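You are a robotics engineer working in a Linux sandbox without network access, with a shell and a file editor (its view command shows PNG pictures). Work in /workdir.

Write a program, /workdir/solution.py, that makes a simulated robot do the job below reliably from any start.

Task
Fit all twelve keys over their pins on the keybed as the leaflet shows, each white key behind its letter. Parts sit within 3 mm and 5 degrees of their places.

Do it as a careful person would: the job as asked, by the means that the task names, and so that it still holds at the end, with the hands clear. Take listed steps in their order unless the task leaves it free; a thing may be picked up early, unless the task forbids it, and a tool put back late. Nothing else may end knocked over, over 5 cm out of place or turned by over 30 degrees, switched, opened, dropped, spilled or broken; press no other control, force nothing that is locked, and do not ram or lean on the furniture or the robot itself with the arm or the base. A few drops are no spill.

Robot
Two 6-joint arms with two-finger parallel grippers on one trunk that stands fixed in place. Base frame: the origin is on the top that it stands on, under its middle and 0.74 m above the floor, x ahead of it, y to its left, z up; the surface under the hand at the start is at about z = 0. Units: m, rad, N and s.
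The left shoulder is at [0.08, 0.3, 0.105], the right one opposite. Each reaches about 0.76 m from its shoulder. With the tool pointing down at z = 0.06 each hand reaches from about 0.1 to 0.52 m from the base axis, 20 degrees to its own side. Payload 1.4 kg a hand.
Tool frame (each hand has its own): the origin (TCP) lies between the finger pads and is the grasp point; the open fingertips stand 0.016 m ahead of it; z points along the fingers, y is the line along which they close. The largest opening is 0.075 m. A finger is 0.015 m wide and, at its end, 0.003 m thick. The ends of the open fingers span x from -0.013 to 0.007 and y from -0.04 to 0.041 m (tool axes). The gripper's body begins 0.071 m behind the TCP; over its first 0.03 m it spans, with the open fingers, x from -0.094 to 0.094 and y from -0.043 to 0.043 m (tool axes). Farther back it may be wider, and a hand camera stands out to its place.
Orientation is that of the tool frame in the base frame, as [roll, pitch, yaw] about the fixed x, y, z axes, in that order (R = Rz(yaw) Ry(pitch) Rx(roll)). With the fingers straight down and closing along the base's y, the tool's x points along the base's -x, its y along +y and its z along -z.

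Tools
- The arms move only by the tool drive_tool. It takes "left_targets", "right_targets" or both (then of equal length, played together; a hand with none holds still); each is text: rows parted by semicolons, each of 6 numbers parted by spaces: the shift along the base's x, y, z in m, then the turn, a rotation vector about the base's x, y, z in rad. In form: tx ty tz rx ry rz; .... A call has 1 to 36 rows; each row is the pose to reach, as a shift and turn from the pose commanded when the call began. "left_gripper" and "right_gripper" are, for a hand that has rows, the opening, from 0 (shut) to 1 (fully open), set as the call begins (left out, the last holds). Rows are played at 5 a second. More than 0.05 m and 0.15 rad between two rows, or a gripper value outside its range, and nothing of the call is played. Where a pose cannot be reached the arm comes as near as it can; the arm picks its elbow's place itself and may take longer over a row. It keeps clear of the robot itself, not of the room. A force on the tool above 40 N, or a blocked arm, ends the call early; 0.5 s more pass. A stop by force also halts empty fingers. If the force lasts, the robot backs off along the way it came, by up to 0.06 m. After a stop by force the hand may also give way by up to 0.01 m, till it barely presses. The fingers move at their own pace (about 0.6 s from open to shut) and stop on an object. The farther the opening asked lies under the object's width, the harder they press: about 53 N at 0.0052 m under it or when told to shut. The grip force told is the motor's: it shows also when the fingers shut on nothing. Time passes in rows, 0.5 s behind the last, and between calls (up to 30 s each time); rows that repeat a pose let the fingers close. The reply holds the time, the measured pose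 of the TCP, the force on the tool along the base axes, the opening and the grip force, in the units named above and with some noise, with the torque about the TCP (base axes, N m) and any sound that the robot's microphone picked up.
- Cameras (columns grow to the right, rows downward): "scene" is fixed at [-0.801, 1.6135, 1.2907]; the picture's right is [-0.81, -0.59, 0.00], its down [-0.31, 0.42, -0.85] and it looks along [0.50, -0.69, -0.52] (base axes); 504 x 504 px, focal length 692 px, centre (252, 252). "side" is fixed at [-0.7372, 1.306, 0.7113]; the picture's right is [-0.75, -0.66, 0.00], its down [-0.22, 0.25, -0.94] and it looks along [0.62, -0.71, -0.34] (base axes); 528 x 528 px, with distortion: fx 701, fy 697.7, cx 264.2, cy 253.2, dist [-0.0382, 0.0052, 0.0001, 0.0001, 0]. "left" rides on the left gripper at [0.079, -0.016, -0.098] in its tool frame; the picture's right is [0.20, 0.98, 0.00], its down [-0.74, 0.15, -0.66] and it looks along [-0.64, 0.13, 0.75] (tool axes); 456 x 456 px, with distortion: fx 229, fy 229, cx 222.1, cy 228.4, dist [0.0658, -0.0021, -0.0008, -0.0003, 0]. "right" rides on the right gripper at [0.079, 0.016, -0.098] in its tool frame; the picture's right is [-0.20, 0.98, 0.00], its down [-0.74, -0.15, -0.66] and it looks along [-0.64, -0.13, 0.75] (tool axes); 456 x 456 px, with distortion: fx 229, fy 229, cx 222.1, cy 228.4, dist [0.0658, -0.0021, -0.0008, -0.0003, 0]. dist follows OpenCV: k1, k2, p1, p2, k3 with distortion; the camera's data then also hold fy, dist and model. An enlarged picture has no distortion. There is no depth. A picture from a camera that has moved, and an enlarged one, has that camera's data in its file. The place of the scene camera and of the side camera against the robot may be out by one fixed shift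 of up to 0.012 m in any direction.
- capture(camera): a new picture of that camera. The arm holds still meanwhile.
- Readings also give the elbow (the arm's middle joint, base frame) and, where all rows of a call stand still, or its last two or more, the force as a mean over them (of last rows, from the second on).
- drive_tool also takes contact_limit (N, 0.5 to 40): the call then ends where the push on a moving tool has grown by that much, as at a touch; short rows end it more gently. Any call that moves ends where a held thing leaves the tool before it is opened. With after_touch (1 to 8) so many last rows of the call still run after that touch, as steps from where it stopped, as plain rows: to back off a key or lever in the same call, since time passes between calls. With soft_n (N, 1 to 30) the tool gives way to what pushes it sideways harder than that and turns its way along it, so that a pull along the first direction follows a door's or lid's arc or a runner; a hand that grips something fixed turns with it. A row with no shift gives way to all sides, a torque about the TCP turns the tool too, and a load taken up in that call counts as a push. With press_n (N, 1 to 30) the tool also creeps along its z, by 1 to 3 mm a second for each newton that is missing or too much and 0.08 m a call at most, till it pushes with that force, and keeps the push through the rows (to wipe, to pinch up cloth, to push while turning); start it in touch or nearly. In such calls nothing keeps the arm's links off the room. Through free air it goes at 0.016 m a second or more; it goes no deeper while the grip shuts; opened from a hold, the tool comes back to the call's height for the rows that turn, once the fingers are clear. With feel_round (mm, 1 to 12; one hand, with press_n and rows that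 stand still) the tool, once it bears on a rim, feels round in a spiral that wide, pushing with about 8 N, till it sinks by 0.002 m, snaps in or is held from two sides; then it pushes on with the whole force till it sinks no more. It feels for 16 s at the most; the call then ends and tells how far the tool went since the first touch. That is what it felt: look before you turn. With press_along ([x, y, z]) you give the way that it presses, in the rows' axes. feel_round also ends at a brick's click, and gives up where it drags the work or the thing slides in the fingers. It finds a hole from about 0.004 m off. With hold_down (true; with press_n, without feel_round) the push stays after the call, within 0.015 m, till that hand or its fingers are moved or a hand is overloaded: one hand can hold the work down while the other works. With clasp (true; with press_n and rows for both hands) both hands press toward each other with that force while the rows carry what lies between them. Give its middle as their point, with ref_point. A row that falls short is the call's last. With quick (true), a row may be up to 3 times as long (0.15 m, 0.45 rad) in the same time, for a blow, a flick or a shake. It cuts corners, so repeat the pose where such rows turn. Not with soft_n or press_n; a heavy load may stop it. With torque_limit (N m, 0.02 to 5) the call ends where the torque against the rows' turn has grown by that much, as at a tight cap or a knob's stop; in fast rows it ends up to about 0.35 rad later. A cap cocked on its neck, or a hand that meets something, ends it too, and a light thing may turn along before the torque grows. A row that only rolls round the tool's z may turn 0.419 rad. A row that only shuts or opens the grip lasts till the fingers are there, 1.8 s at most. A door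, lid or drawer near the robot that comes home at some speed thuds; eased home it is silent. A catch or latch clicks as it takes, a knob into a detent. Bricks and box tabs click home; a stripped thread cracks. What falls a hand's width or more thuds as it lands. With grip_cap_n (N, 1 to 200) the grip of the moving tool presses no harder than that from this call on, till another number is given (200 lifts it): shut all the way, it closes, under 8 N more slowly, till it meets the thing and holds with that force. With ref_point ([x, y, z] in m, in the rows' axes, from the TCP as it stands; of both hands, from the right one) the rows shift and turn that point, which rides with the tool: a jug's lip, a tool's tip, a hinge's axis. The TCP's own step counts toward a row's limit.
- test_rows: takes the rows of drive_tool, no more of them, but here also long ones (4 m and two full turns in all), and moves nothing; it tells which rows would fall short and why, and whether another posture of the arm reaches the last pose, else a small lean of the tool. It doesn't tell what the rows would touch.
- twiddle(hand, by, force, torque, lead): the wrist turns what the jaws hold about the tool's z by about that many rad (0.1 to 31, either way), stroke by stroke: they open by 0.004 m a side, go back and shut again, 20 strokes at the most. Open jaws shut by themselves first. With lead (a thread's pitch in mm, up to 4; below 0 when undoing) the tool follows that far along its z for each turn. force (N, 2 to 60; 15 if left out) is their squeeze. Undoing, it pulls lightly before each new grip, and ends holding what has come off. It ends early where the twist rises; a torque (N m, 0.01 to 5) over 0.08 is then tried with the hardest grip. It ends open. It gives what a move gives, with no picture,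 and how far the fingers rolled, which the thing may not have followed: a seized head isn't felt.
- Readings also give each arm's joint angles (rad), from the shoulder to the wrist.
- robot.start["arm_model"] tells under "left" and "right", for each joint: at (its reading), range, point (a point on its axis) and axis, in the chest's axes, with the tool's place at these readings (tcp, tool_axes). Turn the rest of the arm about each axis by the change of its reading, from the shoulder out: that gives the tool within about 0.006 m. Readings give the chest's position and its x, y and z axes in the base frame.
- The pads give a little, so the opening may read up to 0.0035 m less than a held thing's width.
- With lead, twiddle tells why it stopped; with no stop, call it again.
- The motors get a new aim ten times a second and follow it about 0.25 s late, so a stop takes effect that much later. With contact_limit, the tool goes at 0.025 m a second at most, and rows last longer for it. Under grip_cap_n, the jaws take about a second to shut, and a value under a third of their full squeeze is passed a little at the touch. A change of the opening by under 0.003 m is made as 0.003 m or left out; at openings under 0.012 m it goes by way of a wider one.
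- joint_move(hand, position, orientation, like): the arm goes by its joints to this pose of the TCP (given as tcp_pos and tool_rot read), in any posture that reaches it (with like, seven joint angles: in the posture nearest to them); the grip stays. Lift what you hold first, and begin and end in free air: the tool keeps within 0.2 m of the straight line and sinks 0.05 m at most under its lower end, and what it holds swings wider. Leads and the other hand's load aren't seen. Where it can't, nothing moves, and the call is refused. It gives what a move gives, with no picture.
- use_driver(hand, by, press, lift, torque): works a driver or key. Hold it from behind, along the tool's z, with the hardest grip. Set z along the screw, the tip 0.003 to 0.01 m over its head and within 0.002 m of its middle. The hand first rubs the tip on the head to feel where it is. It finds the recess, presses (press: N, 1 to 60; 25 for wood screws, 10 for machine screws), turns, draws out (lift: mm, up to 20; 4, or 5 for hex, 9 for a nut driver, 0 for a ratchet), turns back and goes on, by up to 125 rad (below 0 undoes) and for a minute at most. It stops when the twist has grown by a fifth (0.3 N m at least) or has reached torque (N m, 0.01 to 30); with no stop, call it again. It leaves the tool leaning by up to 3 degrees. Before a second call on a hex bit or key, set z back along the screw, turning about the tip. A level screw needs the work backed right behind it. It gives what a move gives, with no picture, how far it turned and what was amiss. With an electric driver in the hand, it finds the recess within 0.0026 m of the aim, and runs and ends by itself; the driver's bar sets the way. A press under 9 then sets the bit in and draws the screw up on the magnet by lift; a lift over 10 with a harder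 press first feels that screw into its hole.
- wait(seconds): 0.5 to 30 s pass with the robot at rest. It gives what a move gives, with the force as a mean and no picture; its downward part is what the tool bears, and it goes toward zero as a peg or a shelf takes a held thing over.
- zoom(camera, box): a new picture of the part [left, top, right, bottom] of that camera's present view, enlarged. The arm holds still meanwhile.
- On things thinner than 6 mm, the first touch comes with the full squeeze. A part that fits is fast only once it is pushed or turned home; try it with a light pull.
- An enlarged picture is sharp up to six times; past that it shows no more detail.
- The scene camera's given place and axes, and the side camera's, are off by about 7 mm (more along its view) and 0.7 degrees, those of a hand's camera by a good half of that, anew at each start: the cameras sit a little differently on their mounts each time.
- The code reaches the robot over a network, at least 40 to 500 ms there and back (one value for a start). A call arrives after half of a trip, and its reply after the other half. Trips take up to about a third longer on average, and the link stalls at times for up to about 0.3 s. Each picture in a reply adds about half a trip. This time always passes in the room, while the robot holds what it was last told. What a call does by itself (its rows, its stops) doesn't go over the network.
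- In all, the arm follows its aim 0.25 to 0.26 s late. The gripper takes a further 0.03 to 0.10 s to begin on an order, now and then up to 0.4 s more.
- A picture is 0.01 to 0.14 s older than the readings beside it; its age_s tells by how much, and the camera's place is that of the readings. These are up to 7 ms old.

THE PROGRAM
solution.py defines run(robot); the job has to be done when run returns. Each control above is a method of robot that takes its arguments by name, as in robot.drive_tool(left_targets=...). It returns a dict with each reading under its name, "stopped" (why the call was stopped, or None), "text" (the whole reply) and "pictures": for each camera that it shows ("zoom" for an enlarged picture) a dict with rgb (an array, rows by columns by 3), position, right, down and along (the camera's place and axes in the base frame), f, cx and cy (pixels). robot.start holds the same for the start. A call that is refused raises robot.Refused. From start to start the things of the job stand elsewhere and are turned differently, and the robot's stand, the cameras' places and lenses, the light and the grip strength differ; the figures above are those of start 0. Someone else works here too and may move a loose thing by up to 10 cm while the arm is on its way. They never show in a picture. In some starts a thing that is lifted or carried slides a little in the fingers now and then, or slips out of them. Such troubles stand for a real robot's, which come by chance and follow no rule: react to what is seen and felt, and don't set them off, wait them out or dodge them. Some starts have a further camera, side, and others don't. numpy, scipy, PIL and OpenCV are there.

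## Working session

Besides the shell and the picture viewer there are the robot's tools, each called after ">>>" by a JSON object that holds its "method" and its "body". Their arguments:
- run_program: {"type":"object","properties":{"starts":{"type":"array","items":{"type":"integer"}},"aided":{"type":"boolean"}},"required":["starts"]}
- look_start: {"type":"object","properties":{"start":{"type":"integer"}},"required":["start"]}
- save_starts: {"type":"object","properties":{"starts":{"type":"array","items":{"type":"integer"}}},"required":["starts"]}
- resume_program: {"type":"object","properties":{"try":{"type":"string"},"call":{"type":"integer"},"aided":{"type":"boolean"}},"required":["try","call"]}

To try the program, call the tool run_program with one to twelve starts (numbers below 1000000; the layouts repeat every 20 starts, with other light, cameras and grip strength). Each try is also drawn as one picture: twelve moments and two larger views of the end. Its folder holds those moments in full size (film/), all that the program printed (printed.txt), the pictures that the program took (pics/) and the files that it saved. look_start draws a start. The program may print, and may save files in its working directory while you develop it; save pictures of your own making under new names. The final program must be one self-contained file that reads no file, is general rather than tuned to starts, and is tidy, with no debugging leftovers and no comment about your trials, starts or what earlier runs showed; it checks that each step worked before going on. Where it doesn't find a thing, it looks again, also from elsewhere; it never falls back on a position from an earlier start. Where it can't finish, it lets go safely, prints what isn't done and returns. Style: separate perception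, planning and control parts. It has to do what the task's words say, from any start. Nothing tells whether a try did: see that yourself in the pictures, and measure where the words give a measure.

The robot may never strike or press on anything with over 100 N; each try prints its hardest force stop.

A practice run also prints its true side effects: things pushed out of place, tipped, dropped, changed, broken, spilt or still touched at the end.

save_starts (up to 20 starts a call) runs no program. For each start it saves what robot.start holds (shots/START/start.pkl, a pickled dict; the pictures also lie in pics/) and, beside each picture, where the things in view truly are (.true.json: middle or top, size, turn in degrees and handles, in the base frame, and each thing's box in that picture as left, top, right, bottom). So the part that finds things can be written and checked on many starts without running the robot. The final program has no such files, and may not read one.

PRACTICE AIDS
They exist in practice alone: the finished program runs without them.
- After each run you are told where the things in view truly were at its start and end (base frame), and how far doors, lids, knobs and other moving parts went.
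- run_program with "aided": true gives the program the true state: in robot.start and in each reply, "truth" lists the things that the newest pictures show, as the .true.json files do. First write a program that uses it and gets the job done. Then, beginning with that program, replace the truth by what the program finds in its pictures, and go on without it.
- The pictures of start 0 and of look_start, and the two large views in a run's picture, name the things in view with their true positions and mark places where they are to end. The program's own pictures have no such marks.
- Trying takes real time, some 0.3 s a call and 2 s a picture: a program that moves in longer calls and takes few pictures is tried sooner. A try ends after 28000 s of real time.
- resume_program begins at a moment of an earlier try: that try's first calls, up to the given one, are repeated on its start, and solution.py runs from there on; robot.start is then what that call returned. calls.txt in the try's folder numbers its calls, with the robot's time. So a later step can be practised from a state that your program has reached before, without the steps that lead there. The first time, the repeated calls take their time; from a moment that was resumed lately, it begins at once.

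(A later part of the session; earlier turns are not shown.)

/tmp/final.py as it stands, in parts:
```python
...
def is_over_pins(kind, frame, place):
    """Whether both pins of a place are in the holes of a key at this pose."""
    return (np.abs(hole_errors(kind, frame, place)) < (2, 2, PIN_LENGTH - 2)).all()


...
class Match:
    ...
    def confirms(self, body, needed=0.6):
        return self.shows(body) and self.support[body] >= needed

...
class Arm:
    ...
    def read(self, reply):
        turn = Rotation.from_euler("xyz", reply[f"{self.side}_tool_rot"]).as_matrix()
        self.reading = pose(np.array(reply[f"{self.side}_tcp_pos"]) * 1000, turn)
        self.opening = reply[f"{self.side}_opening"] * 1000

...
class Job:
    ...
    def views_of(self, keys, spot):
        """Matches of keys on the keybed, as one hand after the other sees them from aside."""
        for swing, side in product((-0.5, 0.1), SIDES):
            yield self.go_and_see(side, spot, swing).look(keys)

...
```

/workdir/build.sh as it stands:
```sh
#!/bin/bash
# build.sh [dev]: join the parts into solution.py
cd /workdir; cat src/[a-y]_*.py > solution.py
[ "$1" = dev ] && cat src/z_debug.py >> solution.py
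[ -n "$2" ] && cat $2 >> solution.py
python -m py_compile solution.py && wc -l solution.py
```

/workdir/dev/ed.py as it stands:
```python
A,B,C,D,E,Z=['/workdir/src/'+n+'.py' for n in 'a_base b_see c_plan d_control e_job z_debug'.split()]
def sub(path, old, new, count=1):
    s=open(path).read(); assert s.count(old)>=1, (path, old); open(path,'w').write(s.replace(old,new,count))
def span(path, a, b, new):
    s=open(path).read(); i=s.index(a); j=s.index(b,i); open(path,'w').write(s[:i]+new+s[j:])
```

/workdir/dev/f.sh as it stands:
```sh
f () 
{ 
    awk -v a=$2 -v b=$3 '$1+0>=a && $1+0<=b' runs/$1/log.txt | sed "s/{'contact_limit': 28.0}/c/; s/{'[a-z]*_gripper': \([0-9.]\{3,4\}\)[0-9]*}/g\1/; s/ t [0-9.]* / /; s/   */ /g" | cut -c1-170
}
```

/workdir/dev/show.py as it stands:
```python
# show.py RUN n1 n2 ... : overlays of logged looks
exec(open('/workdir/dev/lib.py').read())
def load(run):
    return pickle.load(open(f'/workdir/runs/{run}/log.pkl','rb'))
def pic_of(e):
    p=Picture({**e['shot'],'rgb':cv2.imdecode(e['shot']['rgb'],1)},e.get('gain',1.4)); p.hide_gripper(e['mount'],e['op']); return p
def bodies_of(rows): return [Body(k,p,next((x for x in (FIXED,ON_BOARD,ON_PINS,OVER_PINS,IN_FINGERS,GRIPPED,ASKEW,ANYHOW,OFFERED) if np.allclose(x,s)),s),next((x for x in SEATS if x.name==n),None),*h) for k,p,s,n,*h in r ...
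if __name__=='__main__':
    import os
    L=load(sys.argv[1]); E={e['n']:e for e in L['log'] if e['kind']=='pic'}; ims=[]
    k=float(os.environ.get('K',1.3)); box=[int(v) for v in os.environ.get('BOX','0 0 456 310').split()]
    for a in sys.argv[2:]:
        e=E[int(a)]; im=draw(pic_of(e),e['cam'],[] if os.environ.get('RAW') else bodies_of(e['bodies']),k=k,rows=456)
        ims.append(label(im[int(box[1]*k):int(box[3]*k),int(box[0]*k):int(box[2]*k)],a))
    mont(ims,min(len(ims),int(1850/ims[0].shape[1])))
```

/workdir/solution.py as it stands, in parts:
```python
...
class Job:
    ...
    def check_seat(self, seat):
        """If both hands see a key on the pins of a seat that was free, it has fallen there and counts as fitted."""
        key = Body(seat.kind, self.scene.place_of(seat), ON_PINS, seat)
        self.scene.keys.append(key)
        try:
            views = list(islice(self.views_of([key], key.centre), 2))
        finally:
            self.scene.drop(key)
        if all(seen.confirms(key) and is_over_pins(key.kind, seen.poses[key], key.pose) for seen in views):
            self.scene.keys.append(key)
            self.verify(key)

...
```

>>> {"method": "run_program", "body": {"starts": [221,223,226,260], "aided": true}}

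```text
start 221: the program ran to its end; ended at 2548 s after 683 calls; force stops 0; side effects: none; picture: runs/023_start221/film.png
truly, at the start (base frame, m): white piano key middle [0.385, 0.318, 0.022], turned -180.0 degrees; white piano key middle [0.33, -0.178, 0.022], turned 0.0 degrees; white piano key middle [0.22, 0.318, 0.022], turned -180.0 degrees; white piano key middle [0.44, -0.178, 0.022], turned 0.0 degrees; white piano key middle [0.495, 0.318, 0.022], turned -180.0 degrees; white piano key middle [0.33, 0.318, 0.022], turned -180.0 degrees; white piano key middle [0.275, -0.178, 0.022], turned 0.0 degrees; black piano key middle [0.275, 0.293, 0.028], turned -180.0 degrees; black piano key middle [0.44, 0.293, 0.028], turned -180.0 degrees; black piano key middle [0.22, -0.153, 0.028], turned 0.0 degrees; black piano key middle [0.385, -0.153, 0.028], turned 0.0 degrees; black piano key middle [0.495, -0.153, 0.028], turned 0.0 degrees; keybed frame middle [0.382, 0.07, 0.03], turned -90.0 degrees; keybed kit board middle [0.345, 0.07, 0.006], turned -90.0 degrees; keybed leaflet middle [0.63, 0.098, 0.133], turned -90.0 degrees; address label middle [0.32, -0.66, 0.075], turned -90.0 degrees
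truly, at the end (base frame, m): white piano key middle [0.388, 0.14, 0.044], turned -90.0 degrees; white piano key middle [0.387, 0.117, 0.044], turned -90.0 degrees; white piano key middle [0.388, 0.094, 0.044], turned -90.0 degrees; white piano key middle [0.387, 0.07, 0.044], turned -90.0 degrees; white piano key middle [0.387, 0.047, 0.044], turned -90.0 degrees; white piano key middle [0.387, 0.023, 0.044], turned -90.0 degrees; white piano key middle [0.387, -0.001, 0.044], turned -90.0 degrees; black piano key middle [0.412, 0.131, 0.05], turned -90.0 degrees; black piano key middle [0.412, 0.103, 0.05], turned -90.0 degrees; black piano key middle [0.412, 0.035, 0.05], turned -90.0 degrees; black piano key middle [0.412, 0.062, 0.05], turned -90.0 degrees; black piano key middle [0.412, 0.008, 0.05], turned -90.0 degrees; keybed frame middle [0.382, 0.07, 0.03], turned -90.0 degrees; keybed kit board middle [0.345, 0.07, 0.006], turned -90.0 degrees; blue patch lead middle [0.255, 0.689, 0.003]; address label middle [0.32, -0.66, 0.075], turned -90.0 degrees
14 messages [683] Not done: the keys A sharp aren't fitted.

start 223: the program ran to its end; ended at 1535 s after 545 calls; force stops 0; side effects: none; picture: runs/023_start223/film.png
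truly, at the start (base frame, m): white piano key middle [0.385, 0.318, 0.022], turned -180.0 degrees; white piano key middle [0.33, -0.178, 0.022], turned 0.0 degrees; white piano key middle [0.22, 0.318, 0.022], turned -180.0 degrees; white piano key middle [0.44, -0.178, 0.022], turned 0.0 degrees; white piano key middle [0.495, 0.318, 0.022], turned -180.0 degrees; white piano key middle [0.33, 0.318, 0.022], turned -180.0 degrees; white piano key middle [0.275, -0.178, 0.022], turned 0.0 degrees; black piano key middle [0.275, 0.293, 0.028], turned -180.0 degrees; black piano key middle [0.44, 0.293, 0.028], turned -180.0 degrees; black piano key middle [0.22, -0.153, 0.028], turned 0.0 degrees; black piano key middle [0.385, -0.153, 0.028], turned 0.0 degrees; black piano key middle [0.495, -0.153, 0.028], turned 0.0 degrees; keybed frame middle [0.382, 0.07, 0.03], turned -90.0 degrees; keybed kit board middle [0.345, 0.07, 0.006], turned -90.0 degrees; keybed leaflet middle [0.63, 0.07, 0.133], turned -90.0 degrees; address label middle [0.32, -0.66, 0.075], turned -90.0 degrees
truly, at the end (base frame, m): white piano key middle [0.388, 0.14, 0.044], turned -90.0 degrees; white piano key middle [0.388, 0.117, 0.044], turned -90.0 degrees; white piano key middle [0.388, 0.094, 0.044], turned -90.0 degrees; white piano key middle [0.388, 0.07, 0.044], turned -90.0 degrees; white piano key middle [0.387, 0.046, 0.044], turned -90.0 degrees; white piano key middle [0.387, 0.023, 0.044], turned -90.0 degrees; white piano key middle [0.388, -0.001, 0.044], turned -90.0 degrees; black piano key middle [0.412, 0.131, 0.05], turned -89.0 degrees; black piano key middle [0.412, 0.103, 0.05], turned -90.0 degrees; black piano key middle [0.412, 0.035, 0.05], turned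 -90.0 degrees; black piano key middle [0.412, 0.062, 0.05], turned -90.0 degrees; black piano key middle [0.412, 0.008, 0.05], turned -90.0 degrees; keybed frame middle [0.382, 0.07, 0.03], turned -90.0 degrees; keybed kit board middle [0.345, 0.07, 0.006], turned -90.0 degrees; address label middle [0.32, -0.66, 0.075], turned -90.0 degrees; label feeder middle [0.346, -0.66, 0.038], turned -90.0 degrees
12 messages [545] All twelve keys are fitted.

start 226: the program ran to its end; ended at 1357 s after 478 calls; force stops 0; side effects: none; picture: runs/023_start226/film.png
truly, at the start (base frame, m): white piano key middle [0.385, 0.318, 0.022], turned -180.0 degrees; white piano key middle [0.33, -0.178, 0.022], turned 0.0 degrees; white piano key middle [0.22, 0.318, 0.022], turned -180.0 degrees; white piano key middle [0.44, -0.178, 0.022], turned 0.0 degrees; white piano key middle [0.495, 0.318, 0.022], turned -180.0 degrees; white piano key middle [0.33, 0.318, 0.022], turned -180.0 degrees; white piano key middle [0.275, -0.178, 0.022], turned 0.0 degrees; black piano key middle [0.275, 0.293, 0.028], turned -180.0 degrees; black piano key middle [0.44, 0.293, 0.028], turned -180.0 degrees; black piano key middle [0.22, -0.153, 0.028], turned 0.0 degrees; black piano key middle [0.385, -0.153, 0.028], turned 0.0 degrees; black piano key middle [0.495, -0.153, 0.028], turned 0.0 degrees; keybed frame middle [0.382, 0.07, 0.03], turned -90.0 degrees; keybed kit board middle [0.345, 0.07, 0.006], turned -90.0 degrees; keybed leaflet middle [0.63, 0.07, 0.133], turned -90.0 degrees; address label middle [0.32, -0.66, 0.075], turned -90.0 degrees
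truly, at the end (base frame, m): white piano key middle [0.388, 0.14, 0.044], turned -90.0 degrees; white piano key middle [0.387, 0.117, 0.044], turned -90.0 degrees; white piano key middle [0.388, 0.094, 0.044], turned -90.0 degrees; white piano key middle [0.387, 0.07, 0.044], turned -90.0 degrees; white piano key middle [0.388, 0.046, 0.044], turned -90.0 degrees; white piano key middle [0.388, 0.023, 0.044], turned -90.0 degrees; white piano key middle [0.388, 0.0, 0.044], turned -90.0 degrees; black piano key middle [0.412, 0.131, 0.05], turned -90.0 degrees; black piano key middle [0.412, 0.103, 0.05], turned -90.0 degrees; black piano key middle [0.412, 0.035, 0.05], turned -90.0 degrees; black piano key middle [0.412, 0.062, 0.05], turned -90.0 degrees; black piano key middle [0.412, 0.008, 0.05], turned -90.0 degrees; keybed frame middle [0.382, 0.07, 0.03], turned -90.0 degrees; keybed kit board middle [0.345, 0.07, 0.006], turned -90.0 degrees; address label middle [0.32, -0.66, 0.075], turned -90.0 degrees; label feeder middle [0.346, -0.66, 0.038], turned -90.0 degrees
12 messages [478] All twelve keys are fitted.

start 260: the program ran to its end; ended at 1530 s after 581 calls; force stops 0; side effects: none; picture: runs/023_start260/film.png
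truly, at the start (base frame, m): white piano key middle [0.385, 0.368, 0.022], turned -180.0 degrees; white piano key middle [0.33, -0.128, 0.022], turned 0.0 degrees; white piano key middle [0.22, 0.368, 0.022], turned -180.0 degrees; white piano key middle [0.44, -0.128, 0.022], turned 0.0 degrees; white piano key middle [0.495, 0.368, 0.022], turned -180.0 degrees; white piano key middle [0.33, 0.368, 0.022], turned -180.0 degrees; white piano key middle [0.275, -0.128, 0.022], turned 0.0 degrees; black piano key middle [0.275, 0.343, 0.028], turned -180.0 degrees; black piano key middle [0.44, 0.343, 0.028], turned -180.0 degrees; black piano key middle [0.22, -0.103, 0.028], turned 0.0 degrees; black piano key middle [0.385, -0.103, 0.028], turned 0.0 degrees; black piano key middle [0.495, -0.103, 0.028], turned 0.0 degrees; keybed frame middle [0.382, 0.12, 0.03], turned -90.0 degrees; keybed kit board middle [0.345, 0.12, 0.006], turned -90.0 degrees; keybed leaflet middle [0.636, 0.131, 0.133], turned -89.0 degrees; address label middle [0.32, -0.61, 0.075], turned -90.0 degrees
truly, at the end (base frame, m): white piano key middle [0.388, 0.191, 0.044], turned -90.0 degrees; white piano key middle [0.388, 0.167, 0.044], turned -90.0 degrees; white piano key middle [0.388, 0.144, 0.044], turned -90.0 degrees; white piano key middle [0.388, 0.12, 0.044], turned -90.0 degrees; white piano key middle [0.388, 0.096, 0.044], turned -90.0 degrees; white piano key middle [0.388, 0.073, 0.044], turned -90.0 degrees; white piano key middle [0.388, 0.05, 0.044], turned -90.0 degrees; black piano key middle [0.412, 0.181, 0.05], turned -90.0 degrees; black piano key middle [0.412, 0.153, 0.05], turned -90.0 degrees; black piano key middle [0.412, 0.085, 0.05], turned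 -90.0 degrees; black piano key middle [0.412, 0.112, 0.05], turned -90.0 degrees; black piano key middle [0.412, 0.058, 0.05], turned -90.0 degrees; keybed frame middle [0.382, 0.12, 0.03], turned -90.0 degrees; keybed kit board middle [0.345, 0.12, 0.006], turned -90.0 degrees; address label middle [0.32, -0.61, 0.075], turned -90.0 degrees; label feeder middle [0.346, -0.61, 0.038], turned -90.0 degrees
11 messages [581] All twelve keys are fitted.
```

```bash
cd /workdir; source dev/f.sh; for s in 221 223 226 260; do echo "== $s drops $(grep -c 'PRINT DROP' runs/023_start$s/log.txt)"; grep -A7 CHECK_SEAT runs/023_start$s/log.txt | grep -E "CHECK_SEAT|look" | sed 's/[0-9.]*s ([^)]*)//' | cut -c1-90 | tr -s ' ' | tr '\n' '|'; echo; done; grep -E "PRINT" runs/023_start221/log.txt | tail -4
```

```text
== 221 drops 7
 314 CHECK_SEAT D sharp| 316 look l ke:834/0.96 bl:52/0.98 | 319 look r ke:748/0.99 bl:52/0.95 | 390 CHECK_SEAT F sharp| 392 look l ke:807/0.96 bl:48/0.95 | 395 look r ke:778/0.99 bl:58/0.98 | 452 CHECK_SEAT G sharp| 454 look l ke:715/0.97 bl:48/0.95 | 457 look r ke:805/0.96 bl:66/0.61 | 531 CHECK_SEAT A sharp| 534 look l ke:585/0.95 bl:70/0.94 |
== 223 drops 6
 285 CHECK_SEAT C sharp| 287 look l ke:870/0.98 bl:50/0.95 | 290 look r ke:714/0.98 bl:47/0.97 | 449 CHECK_SEAT F sharp| 451 look l ke:717/0.98 bl:71/0.95 | 454 look r ke:754/0.97 bl:45/0.94 |
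== 226 drops 5
 293 CHECK_SEAT C sharp| 295 look l ke:879/0.99 bl:22/0.30 bl:51/0.98 | 298 look r ke:735/0.99 bl:47/0.98 | 431 CHECK_SEAT G sharp| 433 look l ke:686/0.99 bl:67/0.94 | 436 look r ke:807/0.97 bl:49/0.90 |
== 260 drops 5
 384 CHECK_SEAT F sharp| 386 look l ke:901/0.99 bl:54/0.98 | 389 look r ke:815/0.96 bl:53/0.90 | 469 CHECK_SEAT G sharp| 471 look l ke:703/0.96 bl:49/0.95 | 474 look r ke:708/0.98 bl:33/0.88 |
 415 PRINT Key G sharp: the key has slipped from the fingers.
 493 PRINT DROP black (424 -20 59)
 495 PRINT Key A sharp: the key has slipped from the fingers.
 683 PRINT Not done: the keys A sharp aren't fitted.
```

```bash
cd /workdir; export OMP_NUM_THREADS=1 OPENBLAS_NUM_THREADS=1; source dev/f.sh; f 023_start221 531 540 | grep -v drive;  f 023_start221 600 683 | grep -E "INSPECT|VERIFY|holes|FILL" | head; BOX="100 0 456 240" K=2.5 python dev/show.py 023_start221 457 537
```

```text
 531 look r 8.9s (-0.9 1.1 -0.5 0.3 0.1 0.4) ke:824/0.91 A:97/0.49 E:25/0.90 bl:44/0.98 C:48/0.95 B:147/0.91 D:26/0.92 F:27/0.90 G:28/0.92 bl:32/0.75 bl:26/0.83 bl:28/0.7
 531 CHECK_SEAT A sharp
 531 GO_AND_SEE left (424 -21 38) -0.5
 534 look l 1.6s (-1.0 0.6 0.9 0.0 0.1 -0.1) ke:585/0.95 bl:70/0.94 
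 534 GO_AND_SEE right (424 -21 38) -0.5
 537 look r 2.7s (0.2 -0.9 -0.4 -0.1 0.1 -0.1) ke:684/0.97 bl:30/0.77 
 537 SEARCH black 
 537 GO_AND_SEE left (383 281) 0.0
 540 look l 1.7s (0.9 -2.6 3.2 -0.5 -0.6 0.1) ke:223/0.99 C:53/0.97 
 540 GO_AND_SEE left (283 281) 0.0
 600 INSPECT 
 605 holes off A (-0.09 -0.09 -0.03) (-0.09 -0.10 -0.01) 49/68% NOT HOME
 605 VERIFY A(400 -6 32)
 608 holes off A (-0.51 0.01 0.09) (-0.51 0.06 0.14) 54/97% 
 608 holes off F# (-0.89 -0.06 7.16) (-0.89 -0.01 6.20) 56/70% NOT HOME
 608 VERIFY black(424 33 38)
 610 holes off F# (0.12 0.01 0.03) (0.12 0.07 0.01) 47/97% 
 610 FILL A sharp
 672 INSPECT 
 677 holes off B (-0.32 -0.08 0.13) (-0.32 -0.12 0.21) 51/65% NOT HOME
```

View /workdir/pics/m.png

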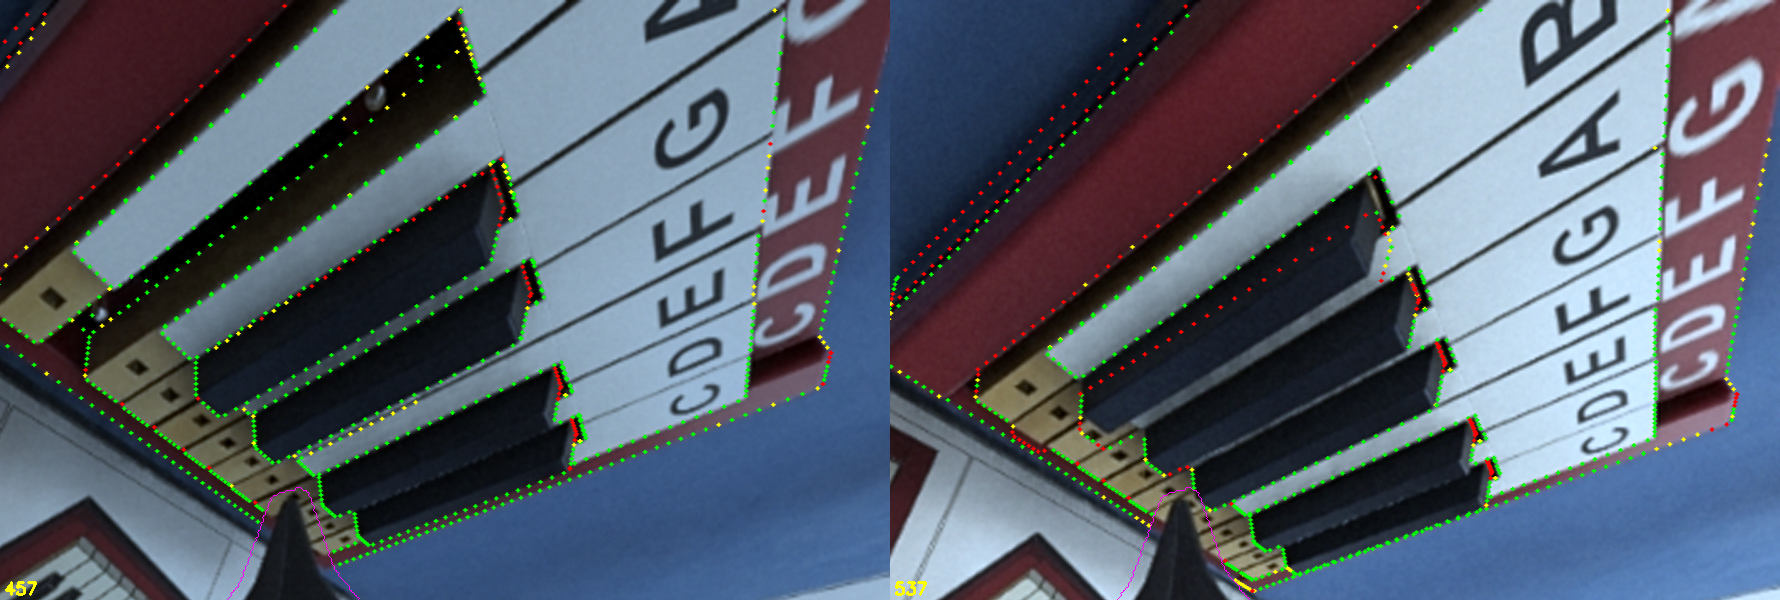

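```bash
cd /workdir
cat > /tmp/e.py <<'EOF'
exec(open('/workdir/dev/ed.py').read())
sub(E, '''"""If both hands see a key on the pins of a seat that was free, it has fallen there and counts as fitted."""''', '''"""If most views show a key on the pins of a seat that was free, it has fallen there and counts as fitted."""''')
sub(E, "views = list(islice(self.views_of([key], key.centre), 2))\n        finally", "views = list(self.views_of([key], key.centre))\n        finally")
sub(E, "if all(seen.confirms(key) and is_over_pins(key.kind, seen.poses[key], key.pose) for seen in views):", "if sum(seen.confirms(key) and is_over_pins(key.kind, seen.poses[key], key.pose) for seen in views) > 2:")
EOF
python /tmp/e.py; ./build.sh dev; grep -c "experiment" solution.py; cat src/[a-y]_*.py > /tmp/final.py; python dev/undef.py /tmp/final.py; awk 'length>120' /tmp/final.py
```

```text
1921 solution.py
0
unused {'white_key', 'run'}
unused methods []
```

>>> {"method": "run_program", "body": {"starts": [301,312,313,314,315,316,317,318,319,320,321,340]}}

```text
start 301: the program ran to its end; ended at 784 s after 472 calls; force stops 0; side effects: none; picture: runs/024_start301/film.png
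truly, at the start (base frame, m): white piano key middle [0.385, 0.318, 0.022], turned -180.0 degrees; white piano key middle [0.33, -0.178, 0.022], turned 0.0 degrees; white piano key middle [0.22, 0.318, 0.022], turned -180.0 degrees; white piano key middle [0.44, -0.178, 0.022], turned 0.0 degrees; white piano key middle [0.495, 0.318, 0.022], turned -180.0 degrees; white piano key middle [0.33, 0.318, 0.022], turned -180.0 degrees; white piano key middle [0.275, -0.178, 0.022], turned 0.0 degrees; black piano key middle [0.275, 0.293, 0.028], turned -180.0 degrees; black piano key middle [0.44, 0.293, 0.028], turned -180.0 degrees; black piano key middle [0.22, -0.153, 0.028], turned 0.0 degrees; black piano key middle [0.385, -0.153, 0.028], turned 0.0 degrees; black piano key middle [0.495, -0.153, 0.028], turned 0.0 degrees; keybed frame middle [0.382, 0.07, 0.03], turned -90.0 degrees; keybed kit board middle [0.345, 0.07, 0.006], turned -90.0 degrees; keybed leaflet middle [0.63, 0.098, 0.133], turned -90.0 degrees; address label middle [0.32, -0.66, 0.075], turned -90.0 degrees
truly, at the end (base frame, m): white piano key middle [0.387, 0.141, 0.044], turned -90.0 degrees; white piano key middle [0.388, 0.117, 0.044], turned -90.0 degrees; white piano key middle [0.388, 0.094, 0.044], turned -90.0 degrees; white piano key middle [0.387, 0.07, 0.044], turned -90.0 degrees; white piano key middle [0.388, 0.046, 0.044], turned -90.0 degrees; white piano key middle [0.388, 0.023, 0.044], turned -90.0 degrees; white piano key middle [0.388, 0.0, 0.044], turned -90.0 degrees; black piano key middle [0.412, 0.132, 0.05], turned -90.0 degrees; black piano key middle [0.412, 0.103, 0.05], turned -90.0 degrees; black piano key middle [0.412, 0.035, 0.05], turned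 -90.0 degrees; black piano key middle [0.412, 0.062, 0.05], turned -90.0 degrees; black piano key middle [0.412, 0.008, 0.05], turned -90.0 degrees; keybed frame middle [0.382, 0.07, 0.03], turned -90.0 degrees; keybed kit board middle [0.345, 0.07, 0.006], turned -90.0 degrees; blue patch lead middle [0.255, 0.689, 0.003]; address label middle [0.32, -0.66, 0.075], turned -90.0 degrees
1 messages [45] slid C (-0.2 0.3 -1.7 -0.1 -0.1 -2.2) [472] All twelve keys are fitted.

start 312: the program ran to its end; ended at 812 s after 357 calls; force stops 0; side effects: none; picture: runs/024_start312/film.png
truly, at the start (base frame, m): white piano key middle [0.385, 0.318, 0.022], turned -180.0 degrees; white piano key middle [0.33, -0.178, 0.022], turned 0.0 degrees; white piano key middle [0.22, 0.318, 0.022], turned -180.0 degrees; white piano key middle [0.44, -0.178, 0.022], turned 0.0 degrees; white piano key middle [0.495, 0.318, 0.022], turned -180.0 degrees; white piano key middle [0.33, 0.318, 0.022], turned -180.0 degrees; white piano key middle [0.275, -0.178, 0.022], turned 0.0 degrees; black piano key middle [0.275, 0.293, 0.028], turned -180.0 degrees; black piano key middle [0.44, 0.293, 0.028], turned -180.0 degrees; black piano key middle [0.22, -0.153, 0.028], turned 0.0 degrees; black piano key middle [0.385, -0.153, 0.028], turned 0.0 degrees; black piano key middle [0.495, -0.153, 0.028], turned 0.0 degrees; keybed frame middle [0.382, 0.07, 0.03], turned -90.0 degrees; keybed kit board middle [0.345, 0.07, 0.006], turned -90.0 degrees; keybed leaflet middle [0.63, 0.07, 0.133], turned -90.0 degrees; address label middle [0.32, -0.66, 0.075], turned -90.0 degrees
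truly, at the end (base frame, m): white piano key middle [0.388, 0.14, 0.044], turned -90.0 degrees; white piano key middle [0.388, 0.117, 0.044], turned -90.0 degrees; white piano key middle [0.388, 0.093, 0.044], turned -90.0 degrees; white piano key middle [0.388, 0.07, 0.044], turned -90.0 degrees; white piano key middle [0.388, 0.046, 0.044], turned -90.0 degrees; white piano key middle [0.387, 0.023, 0.044], turned -90.0 degrees; white piano key middle [0.388, 0.0, 0.044], turned -90.0 degrees; black piano key middle [0.412, 0.131, 0.05], turned -90.0 degrees; black piano key middle [0.412, 0.103, 0.05], turned -90.0 degrees; black piano key middle [0.412, 0.035, 0.05], turned -90.0 degrees; black piano key middle [0.412, 0.062, 0.05], turned -90.0 degrees; black piano key middle [0.412, 0.008, 0.05], turned -90.0 degrees; keybed frame middle [0.382, 0.07, 0.03], turned -90.0 degrees; keybed kit board middle [0.345, 0.07, 0.006], turned -90.0 degrees; address label middle [0.32, -0.66, 0.075], turned -90.0 degrees; label feeder middle [0.346, -0.66, 0.038], turned -90.0 degrees
0 messages [357] All twelve keys are fitted.

start 313: the program ran to its end; ended at 631 s after 371 calls; force stops 0; side effects: none; picture: runs/024_start313/film.png
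truly, at the start (base frame, m): white piano key middle [0.385, 0.318, 0.022], turned -180.0 degrees; white piano key middle [0.33, -0.178, 0.022], turned 0.0 degrees; white piano key middle [0.22, 0.318, 0.022], turned -180.0 degrees; white piano key middle [0.44, -0.178, 0.022], turned 0.0 degrees; white piano key middle [0.495, 0.318, 0.022], turned -180.0 degrees; white piano key middle [0.33, 0.318, 0.022], turned -180.0 degrees; white piano key middle [0.275, -0.178, 0.022], turned 0.0 degrees; black piano key middle [0.275, 0.293, 0.028], turned -180.0 degrees; black piano key middle [0.44, 0.293, 0.028], turned -180.0 degrees; black piano key middle [0.22, -0.153, 0.028], turned 0.0 degrees; black piano key middle [0.385, -0.153, 0.028], turned 0.0 degrees; black piano key middle [0.495, -0.153, 0.028], turned 0.0 degrees; keybed frame middle [0.382, 0.07, 0.03], turned -90.0 degrees; keybed kit board middle [0.345, 0.07, 0.006], turned -90.0 degrees; keybed leaflet middle [0.63, 0.07, 0.133], turned -90.0 degrees; address label middle [0.32, -0.66, 0.075], turned -90.0 degrees
truly, at the end (base frame, m): white piano key middle [0.388, 0.14, 0.044], turned -90.0 degrees; white piano key middle [0.388, 0.117, 0.044], turned -90.0 degrees; white piano key middle [0.388, 0.094, 0.044], turned -90.0 degrees; white piano key middle [0.388, 0.07, 0.044], turned -90.0 degrees; white piano key middle [0.387, 0.047, 0.044], turned -90.0 degrees; white piano key middle [0.388, 0.023, 0.044], turned -90.0 degrees; white piano key middle [0.388, 0.0, 0.044], turned -90.0 degrees; black piano key middle [0.412, 0.131, 0.05], turned -90.0 degrees; black piano key middle [0.413, 0.103, 0.05], turned -90.0 degrees; black piano key middle [0.413, 0.035, 0.05], turned -90.0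 degrees; black piano key middle [0.413, 0.061, 0.05], turned -90.0 degrees; black piano key middle [0.413, 0.008, 0.05], turned -90.0 degrees; keybed frame middle [0.382, 0.07, 0.03], turned -90.0 degrees; keybed kit board middle [0.345, 0.07, 0.006], turned -90.0 degrees; address label middle [0.32, -0.66, 0.075], turned -90.0 degrees; label feeder middle [0.346, -0.66, 0.038], turned -90.0 degrees
1 messages [65] gripped D (-0.1 0.1 -2.7 0.2 -0.0 -11.4) [371] All twelve keys are fitted.

start 314: the program ran to its end; ended at 685 s after 379 calls; force stops 0; side effects: none; picture: runs/024_start314/film.png
truly, at the start (base frame, m): white piano key middle [0.385, 0.318, 0.022], turned -180.0 degrees; white piano key middle [0.33, -0.178, 0.022], turned 0.0 degrees; white piano key middle [0.22, 0.318, 0.022], turned -180.0 degrees; white piano key middle [0.44, -0.178, 0.022], turned 0.0 degrees; white piano key middle [0.495, 0.318, 0.022], turned -180.0 degrees; white piano key middle [0.33, 0.318, 0.022], turned -180.0 degrees; white piano key middle [0.275, -0.178, 0.022], turned 0.0 degrees; black piano key middle [0.275, 0.293, 0.028], turned -180.0 degrees; black piano key middle [0.44, 0.293, 0.028], turned -180.0 degrees; black piano key middle [0.22, -0.153, 0.028], turned 0.0 degrees; black piano key middle [0.385, -0.153, 0.028], turned 0.0 degrees; black piano key middle [0.495, -0.153, 0.028], turned 0.0 degrees; keybed frame middle [0.382, 0.07, 0.03], turned -90.0 degrees; keybed kit board middle [0.345, 0.07, 0.006], turned -90.0 degrees; keybed leaflet middle [0.63, 0.07, 0.133], turned -90.0 degrees; address label middle [0.32, -0.66, 0.075], turned -90.0 degrees
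truly, at the end (base frame, m): white piano key middle [0.388, 0.141, 0.044], turned -90.0 degrees; white piano key middle [0.387, 0.117, 0.044], turned -90.0 degrees; white piano key middle [0.388, 0.093, 0.044], turned -90.0 degrees; white piano key middle [0.388, 0.07, 0.044], turned -90.0 degrees; white piano key middle [0.387, 0.047, 0.044], turned -90.0 degrees; white piano key middle [0.387, 0.023, 0.044], turned -90.0 degrees; white piano key middle [0.388, 0.0, 0.044], turned -90.0 degrees; black piano key middle [0.412, 0.131, 0.05], turned -90.0 degrees; black piano key middle [0.412, 0.103, 0.05], turned -90.0 degrees; black piano key middle [0.412, 0.035, 0.05], turned -90.0 degrees; black piano key middle [0.412, 0.062, 0.05], turned -90.0 degrees; black piano key middle [0.412, 0.008, 0.05], turned -90.0 degrees; keybed frame middle [0.382, 0.07, 0.03], turned -90.0 degrees; keybed kit board middle [0.345, 0.07, 0.006], turned -90.0 degrees; address label middle [0.32, -0.66, 0.075], turned -90.0 degrees; label feeder middle [0.346, -0.66, 0.038], turned -90.0 degrees
2 messages [69] slid D (-0.1 -0.3 -0.5 -0.1 -0.2 -3.9) [161] slid G (0.1 0.4 -2.8 0.1 -0.0 -1.6) [379] All twelve keys are fitted.

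start 315: the program ran to its end; ended at 737 s after 388 calls; force stops 0; side effects: none; picture: runs/024_start315/film.png
truly, at the start (base frame, m): white piano key middle [0.385, 0.318, 0.022], turned -180.0 degrees; white piano key middle [0.33, -0.178, 0.022], turned 0.0 degrees; white piano key middle [0.22, 0.318, 0.022], turned -180.0 degrees; white piano key middle [0.44, -0.178, 0.022], turned 0.0 degrees; white piano key middle [0.495, 0.318, 0.022], turned -180.0 degrees; white piano key middle [0.33, 0.318, 0.022], turned -180.0 degrees; white piano key middle [0.275, -0.178, 0.022], turned 0.0 degrees; black piano key middle [0.275, 0.293, 0.028], turned -180.0 degrees; black piano key middle [0.44, 0.293, 0.028], turned -180.0 degrees; black piano key middle [0.22, -0.153, 0.028], turned 0.0 degrees; black piano key middle [0.385, -0.153, 0.028], turned 0.0 degrees; black piano key middle [0.495, -0.153, 0.028], turned 0.0 degrees; keybed frame middle [0.382, 0.07, 0.03], turned -90.0 degrees; keybed kit board middle [0.345, 0.07, 0.006], turned -90.0 degrees; keybed leaflet middle [0.63, 0.07, 0.133], turned -90.0 degrees; address label middle [0.32, -0.66, 0.075], turned -90.0 degrees
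truly, at the end (base frame, m): white piano key middle [0.388, 0.14, 0.044], turned -90.0 degrees; white piano key middle [0.388, 0.117, 0.044], turned -90.0 degrees; white piano key middle [0.388, 0.094, 0.044], turned -90.0 degrees; white piano key middle [0.388, 0.07, 0.044], turned -90.0 degrees; white piano key middle [0.388, 0.047, 0.044], turned -90.0 degrees; white piano key middle [0.387, 0.023, 0.044], turned -90.0 degrees; white piano key middle [0.387, -0.001, 0.044], turned -90.0 degrees; black piano key middle [0.412, 0.131, 0.05], turned -90.0 degrees; black piano key middle [0.412, 0.103, 0.05], turned -90.0 degrees; black piano key middle [0.412, 0.035, 0.05], turned -90.0 degrees; black piano key middle [0.412, 0.062, 0.05], turned -90.0 degrees; black piano key middle [0.412, 0.008, 0.05], turned -90.0 degrees; keybed frame middle [0.382, 0.07, 0.03], turned -90.0 degrees; keybed kit board middle [0.345, 0.07, 0.006], turned -90.0 degrees; address label middle [0.32, -0.66, 0.075], turned -90.0 degrees; label feeder middle [0.346, -0.66, 0.038], turned -90.0 degrees
0 messages [388] All twelve keys are fitted.

start 316: the program ran to its end; ended at 825 s after 380 calls; force stops 0; side effects: none; picture: runs/024_start316/film.png
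truly, at the start (base frame, m): white piano key middle [0.385, 0.318, 0.022], turned -180.0 degrees; white piano key middle [0.33, -0.178, 0.022], turned 0.0 degrees; white piano key middle [0.22, 0.318, 0.022], turned -180.0 degrees; white piano key middle [0.44, -0.178, 0.022], turned 0.0 degrees; white piano key middle [0.495, 0.318, 0.022], turned -180.0 degrees; white piano key middle [0.33, 0.318, 0.022], turned -180.0 degrees; white piano key middle [0.275, -0.178, 0.022], turned 0.0 degrees; black piano key middle [0.275, 0.293, 0.028], turned -180.0 degrees; black piano key middle [0.44, 0.293, 0.028], turned -180.0 degrees; black piano key middle [0.22, -0.153, 0.028], turned 0.0 degrees; black piano key middle [0.385, -0.153, 0.028], turned 0.0 degrees; black piano key middle [0.495, -0.153, 0.028], turned 0.0 degrees; keybed frame middle [0.382, 0.07, 0.03], turned -90.0 degrees; keybed kit board middle [0.345, 0.07, 0.006], turned -90.0 degrees; keybed leaflet middle [0.63, 0.07, 0.133], turned -90.0 degrees; address label middle [0.32, -0.66, 0.075], turned -90.0 degrees
truly, at the end (base frame, m): white piano key middle [0.388, 0.141, 0.044], turned -90.0 degrees; white piano key middle [0.388, 0.117, 0.044], turned -90.0 degrees; white piano key middle [0.388, 0.093, 0.044], turned -90.0 degrees; white piano key middle [0.388, 0.07, 0.044], turned -90.0 degrees; white piano key middle [0.388, 0.046, 0.044], turned -90.0 degrees; white piano key middle [0.388, 0.023, 0.044], turned -90.0 degrees; white piano key middle [0.387, 0.0, 0.044], turned -90.0 degrees; black piano key middle [0.412, 0.131, 0.05], turned -90.0 degrees; black piano key middle [0.412, 0.103, 0.05], turned -90.0 degrees; black piano key middle [0.412, 0.035, 0.05], turned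 -90.0 degrees; black piano key middle [0.412, 0.062, 0.05], turned -90.0 degrees; black piano key middle [0.412, 0.008, 0.05], turned -90.0 degrees; keybed kit board middle [0.345, 0.07, 0.006], turned -90.0 degrees; keybed frame middle [0.382, 0.07, 0.03], turned -90.0 degrees; address label middle [0.32, -0.66, 0.075], turned -90.0 degrees; label feeder middle [0.346, -0.66, 0.038], turned -90.0 degrees
0 messages [380] All twelve keys are fitted.

start 317: the program ran to its end; ended at 723 s after 372 calls; force stops 0; side effects: none; picture: runs/024_start317/film.png
truly, at the start (base frame, m): white piano key middle [0.385, 0.318, 0.022], turned -180.0 degrees; white piano key middle [0.33, -0.178, 0.022], turned 0.0 degrees; white piano key middle [0.22, 0.318, 0.022], turned -180.0 degrees; white piano key middle [0.44, -0.178, 0.022], turned 0.0 degrees; white piano key middle [0.495, 0.318, 0.022], turned -180.0 degrees; white piano key middle [0.33, 0.318, 0.022], turned -180.0 degrees; white piano key middle [0.275, -0.178, 0.022], turned 0.0 degrees; black piano key middle [0.275, 0.293, 0.028], turned -180.0 degrees; black piano key middle [0.44, 0.293, 0.028], turned -180.0 degrees; black piano key middle [0.22, -0.153, 0.028], turned 0.0 degrees; black piano key middle [0.385, -0.153, 0.028], turned 0.0 degrees; black piano key middle [0.495, -0.153, 0.028], turned 0.0 degrees; keybed frame middle [0.382, 0.07, 0.03], turned -90.0 degrees; keybed kit board middle [0.345, 0.07, 0.006], turned -90.0 degrees; keybed leaflet middle [0.63, 0.07, 0.133], turned -90.0 degrees; label feeder middle [0.346, -0.66, 0.038], turned -90.0 degrees
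truly, at the end (base frame, m): white piano key middle [0.387, 0.14, 0.044], turned -90.0 degrees; white piano key middle [0.388, 0.117, 0.044], turned -90.0 degrees; white piano key middle [0.388, 0.094, 0.044], turned -90.0 degrees; white piano key middle [0.388, 0.07, 0.044], turned -90.0 degrees; white piano key middle [0.388, 0.046, 0.044], turned -90.0 degrees; white piano key middle [0.388, 0.023, 0.044], turned -90.0 degrees; white piano key middle [0.388, -0.001, 0.044], turned -90.0 degrees; black piano key middle [0.412, 0.131, 0.05], turned -90.0 degrees; black piano key middle [0.412, 0.103, 0.05], turned -90.0 degrees; black piano key middle [0.412, 0.035, 0.05], turned -90.0 degrees; black piano key middle [0.412, 0.062, 0.05], turned -90.0 degrees; black piano key middle [0.412, 0.008, 0.05], turned -90.0 degrees; keybed frame middle [0.382, 0.07, 0.03], turned -90.0 degrees; keybed kit board middle [0.345, 0.07, 0.006], turned -90.0 degrees; address label middle [0.32, -0.66, 0.075], turned -90.0 degrees; label feeder middle [0.346, -0.66, 0.038], turned -90.0 degrees
1 messages [157] gripped G (-0.1 -0.2 -6.9 -0.1 0.0 -6.3) [372] All twelve keys are fitted.

start 318: the program ran to its end; ended at 785 s after 388 calls; force stops 0; side effects: none; picture: runs/024_start318/film.png
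truly, at the start (base frame, m): white piano key middle [0.385, 0.318, 0.022], turned -180.0 degrees; white piano key middle [0.33, -0.178, 0.022], turned 0.0 degrees; white piano key middle [0.22, 0.318, 0.022], turned -180.0 degrees; white piano key middle [0.44, -0.178, 0.022], turned 0.0 degrees; white piano key middle [0.495, 0.318, 0.022], turned -180.0 degrees; white piano key middle [0.33, 0.318, 0.022], turned -180.0 degrees; white piano key middle [0.275, -0.178, 0.022], turned 0.0 degrees; black piano key middle [0.275, 0.293, 0.028], turned -180.0 degrees; black piano key middle [0.44, 0.293, 0.028], turned -180.0 degrees; black piano key middle [0.22, -0.153, 0.028], turned 0.0 degrees; black piano key middle [0.385, -0.153, 0.028], turned 0.0 degrees; black piano key middle [0.495, -0.153, 0.028], turned 0.0 degrees; keybed frame middle [0.382, 0.07, 0.03], turned -90.0 degrees; keybed kit board middle [0.345, 0.07, 0.006], turned -90.0 degrees; keybed leaflet middle [0.63, 0.07, 0.133], turned -90.0 degrees; label feeder middle [0.346, -0.66, 0.038], turned -90.0 degrees
truly, at the end (base frame, m): white piano key middle [0.388, 0.141, 0.044], turned -90.0 degrees; white piano key middle [0.388, 0.117, 0.044], turned -90.0 degrees; white piano key middle [0.388, 0.093, 0.044], turned -90.0 degrees; white piano key middle [0.388, 0.07, 0.044], turned -90.0 degrees; white piano key middle [0.388, 0.047, 0.044], turned -90.0 degrees; white piano key middle [0.388, 0.023, 0.044], turned -90.0 degrees; white piano key middle [0.387, -0.001, 0.044], turned -90.0 degrees; black piano key middle [0.412, 0.131, 0.05], turned -90.0 degrees; black piano key middle [0.412, 0.103, 0.05], turned -90.0 degrees; black piano key middle [0.412, 0.035, 0.05], turned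 -90.0 degrees; black piano key middle [0.412, 0.062, 0.05], turned -90.0 degrees; black piano key middle [0.412, 0.008, 0.05], turned -90.0 degrees; keybed kit board middle [0.345, 0.07, 0.006], turned -90.0 degrees; keybed frame middle [0.382, 0.07, 0.03], turned -90.0 degrees; blue patch lead middle [0.255, 0.689, 0.003]; address label middle [0.32, -0.66, 0.075], turned -90.0 degrees
0 messages [388] All twelve keys are fitted.

start 319: the program ran to its end; ended at 674 s after 342 calls; force stops 0; side effects: none; picture: runs/024_start319/film.png
truly, at the start (base frame, m): white piano key middle [0.385, 0.318, 0.022], turned -180.0 degrees; white piano key middle [0.33, -0.178, 0.022], turned 0.0 degrees; white piano key middle [0.22, 0.318, 0.022], turned -180.0 degrees; white piano key middle [0.44, -0.178, 0.022], turned 0.0 degrees; white piano key middle [0.495, 0.318, 0.022], turned -180.0 degrees; white piano key middle [0.33, 0.318, 0.022], turned -180.0 degrees; white piano key middle [0.275, -0.178, 0.022], turned 0.0 degrees; black piano key middle [0.275, 0.293, 0.028], turned -180.0 degrees; black piano key middle [0.44, 0.293, 0.028], turned -180.0 degrees; black piano key middle [0.22, -0.153, 0.028], turned 0.0 degrees; black piano key middle [0.385, -0.153, 0.028], turned 0.0 degrees; black piano key middle [0.495, -0.153, 0.028], turned 0.0 degrees; keybed frame middle [0.382, 0.07, 0.03], turned -90.0 degrees; keybed kit board middle [0.345, 0.07, 0.006], turned -90.0 degrees; keybed leaflet middle [0.63, 0.07, 0.133], turned -90.0 degrees; address label middle [0.32, -0.66, 0.075], turned -90.0 degrees
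truly, at the end (base frame, m): white piano key middle [0.387, 0.14, 0.044], turned -90.0 degrees; white piano key middle [0.388, 0.117, 0.044], turned -90.0 degrees; white piano key middle [0.387, 0.093, 0.044], turned -90.0 degrees; white piano key middle [0.388, 0.07, 0.044], turned -90.0 degrees; white piano key middle [0.388, 0.046, 0.044], turned -90.0 degrees; white piano key middle [0.387, 0.023, 0.044], turned -90.0 degrees; white piano key middle [0.387, 0.0, 0.044], turned -90.0 degrees; black piano key middle [0.412, 0.131, 0.05], turned -90.0 degrees; black piano key middle [0.412, 0.102, 0.05], turned -90.0 degrees; black piano key middle [0.412, 0.034, 0.05], turned -90.0 degrees; black piano key middle [0.412, 0.062, 0.05], turned -90.0 degrees; black piano key middle [0.412, 0.008, 0.05], turned -90.0 degrees; keybed frame middle [0.382, 0.07, 0.03], turned -90.0 degrees; keybed kit board middle [0.345, 0.07, 0.006], turned -90.0 degrees; address label middle [0.32, -0.66, 0.075], turned -90.0 degrees; label feeder middle [0.346, -0.66, 0.038], turned -90.0 degrees
0 messages [342] All twelve keys are fitted.

start 320: the program ran to its end; ended at 889 s after 420 calls; force stops 0; side effects: none; picture: runs/024_start320/film.png
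truly, at the start (base frame, m): white piano key middle [0.385, 0.368, 0.022], turned -180.0 degrees; white piano key middle [0.33, -0.128, 0.022], turned 0.0 degrees; white piano key middle [0.22, 0.368, 0.022], turned -180.0 degrees; white piano key middle [0.44, -0.128, 0.022], turned 0.0 degrees; white piano key middle [0.495, 0.368, 0.022], turned -180.0 degrees; white piano key middle [0.33, 0.368, 0.022], turned -180.0 degrees; white piano key middle [0.275, -0.128, 0.022], turned 0.0 degrees; black piano key middle [0.275, 0.343, 0.028], turned -180.0 degrees; black piano key middle [0.44, 0.343, 0.028], turned -180.0 degrees; black piano key middle [0.22, -0.103, 0.028], turned 0.0 degrees; black piano key middle [0.385, -0.103, 0.028], turned 0.0 degrees; black piano key middle [0.495, -0.103, 0.028], turned 0.0 degrees; keybed frame middle [0.382, 0.12, 0.03], turned -90.0 degrees; keybed kit board middle [0.345, 0.12, 0.006], turned -90.0 degrees; keybed leaflet middle [0.636, 0.131, 0.133], turned -89.0 degrees; address label middle [0.32, -0.61, 0.075], turned -90.0 degrees
truly, at the end (base frame, m): white piano key middle [0.388, 0.19, 0.044], turned -90.0 degrees; white piano key middle [0.388, 0.167, 0.044], turned -90.0 degrees; white piano key middle [0.388, 0.143, 0.044], turned -90.0 degrees; white piano key middle [0.388, 0.12, 0.044], turned -90.0 degrees; white piano key middle [0.387, 0.097, 0.044], turned -90.0 degrees; white piano key middle [0.388, 0.073, 0.044], turned -90.0 degrees; white piano key middle [0.387, 0.05, 0.044], turned -90.0 degrees; black piano key middle [0.412, 0.181, 0.05], turned -90.0 degrees; black piano key middle [0.412, 0.152, 0.05], turned -90.0 degrees; black piano key middle [0.412, 0.085, 0.05], turned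 -90.0 degrees; black piano key middle [0.412, 0.112, 0.05], turned -90.0 degrees; black piano key middle [0.412, 0.058, 0.05], turned -90.0 degrees; keybed frame middle [0.382, 0.12, 0.03], turned -90.0 degrees; keybed kit board middle [0.345, 0.12, 0.006], turned -90.0 degrees; address label middle [0.32, -0.61, 0.075], turned -90.0 degrees; label feeder middle [0.346, -0.61, 0.038], turned -90.0 degrees
2 messages [64] Key D: the key isn't where it was. [80] slid D (0.2 -0.4 -3.3 0.2 0.1 -1.9) [420] All twelve keys are fitted.

start 321: the program ran to its end; ended at 722 s after 410 calls; force stops 0; side effects: none; picture: runs/024_start321/film.png
truly, at the start (base frame, m): white piano key middle [0.385, 0.318, 0.022], turned -180.0 degrees; white piano key middle [0.33, -0.178, 0.022], turned 0.0 degrees; white piano key middle [0.22, 0.318, 0.022], turned -180.0 degrees; white piano key middle [0.44, -0.178, 0.022], turned 0.0 degrees; white piano key middle [0.495, 0.318, 0.022], turned -180.0 degrees; white piano key middle [0.33, 0.318, 0.022], turned -180.0 degrees; white piano key middle [0.275, -0.178, 0.022], turned 0.0 degrees; black piano key middle [0.275, 0.293, 0.028], turned -180.0 degrees; black piano key middle [0.44, 0.293, 0.028], turned -180.0 degrees; black piano key middle [0.22, -0.153, 0.028], turned 0.0 degrees; black piano key middle [0.385, -0.153, 0.028], turned 0.0 degrees; black piano key middle [0.495, -0.153, 0.028], turned 0.0 degrees; keybed frame middle [0.382, 0.07, 0.03], turned -90.0 degrees; keybed kit board middle [0.345, 0.07, 0.006], turned -90.0 degrees; keybed leaflet middle [0.63, 0.098, 0.133], turned -90.0 degrees; address label middle [0.32, -0.66, 0.075], turned -90.0 degrees
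truly, at the end (base frame, m): white piano key middle [0.388, 0.141, 0.044], turned -90.0 degrees; white piano key middle [0.388, 0.117, 0.044], turned -90.0 degrees; white piano key middle [0.388, 0.093, 0.044], turned -90.0 degrees; white piano key middle [0.387, 0.07, 0.044], turned -90.0 degrees; white piano key middle [0.387, 0.046, 0.044], turned -90.0 degrees; white piano key middle [0.387, 0.023, 0.044], turned -90.0 degrees; white piano key middle [0.388, 0.0, 0.044], turned -90.0 degrees; black piano key middle [0.412, 0.131, 0.05], turned -90.0 degrees; black piano key middle [0.412, 0.103, 0.05], turned -90.0 degrees; black piano key middle [0.412, 0.035, 0.05], turned -90.0 degrees; black piano key middle [0.412, 0.062, 0.05], turned -90.0 degrees; black piano key middle [0.412, 0.008, 0.05], turned -90.0 degrees; keybed frame middle [0.382, 0.07, 0.03], turned -90.0 degrees; keybed kit board middle [0.345, 0.07, 0.006], turned -90.0 degrees; blue patch lead middle [0.255, 0.689, 0.003]; address label middle [0.32, -0.66, 0.075], turned -90.0 degrees
0 messages [410] All twelve keys are fitted.

start 340: the program ran to its end; ended at 122 s after 47 calls; force stops 0; side effects: none; picture: runs/024_start340/film.png
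truly, at the start (base frame, m): white piano key middle [0.385, 0.368, 0.022], turned -180.0 degrees; white piano key middle [0.33, -0.128, 0.022], turned 0.0 degrees; white piano key middle [0.22, 0.368, 0.022], turned -180.0 degrees; white piano key middle [0.44, -0.128, 0.022], turned 0.0 degrees; white piano key middle [0.495, 0.368, 0.022], turned -180.0 degrees; white piano key middle [0.33, 0.368, 0.022], turned -180.0 degrees; white piano key middle [0.275, -0.128, 0.022], turned 0.0 degrees; black piano key middle [0.275, 0.343, 0.028], turned -180.0 degrees; black piano key middle [0.44, 0.343, 0.028], turned -180.0 degrees; black piano key middle [0.22, -0.103, 0.028], turned 0.0 degrees; black piano key middle [0.385, -0.103, 0.028], turned 0.0 degrees; black piano key middle [0.495, -0.103, 0.028], turned 0.0 degrees; keybed frame middle [0.382, 0.12, 0.03], turned -90.0 degrees; keybed kit board middle [0.345, 0.12, 0.006], turned -90.0 degrees; keybed leaflet middle [0.636, 0.131, 0.133], turned -89.0 degrees; address label middle [0.32, -0.61, 0.075], turned -90.0 degrees
truly, at the end (base frame, m): white piano key middle [0.385, 0.368, 0.022], turned -180.0 degrees; white piano key middle [0.33, -0.128, 0.022], turned 0.0 degrees; white piano key middle [0.22, 0.368, 0.022], turned -180.0 degrees; white piano key middle [0.44, -0.128, 0.022], turned 0.0 degrees; white piano key middle [0.495, 0.368, 0.022], turned -180.0 degrees; white piano key middle [0.33, 0.368, 0.022], turned -180.0 degrees; white piano key middle [0.275, -0.128, 0.022], turned 0.0 degrees; black piano key middle [0.275, 0.343, 0.028], turned -180.0 degrees; black piano key middle [0.44, 0.343, 0.028], turned -180.0 degrees; black piano key middle [0.22, -0.103, 0.028], turned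 0.0 degrees; black piano key middle [0.385, -0.103, 0.028], turned 0.0 degrees; black piano key middle [0.495, -0.103, 0.028], turned 0.0 degrees; keybed frame middle [0.382, 0.12, 0.03], turned -90.0 degrees; keybed kit board middle [0.345, 0.12, 0.006], turned -90.0 degrees; keybed leaflet middle [0.636, 0.131, 0.133], turned -89.0 degrees; purple patch lead middle [0.465, 0.739, 0.003]
2 messages [44] CRASH Setback("a place can't be looked at") [44] Stopping early: a place can't be looked at. [47] Not done: the keys C, D, E, F, G, A, B, C sharp, D sharp, F sharp, G sharp, A sharp aren't fitted.
```

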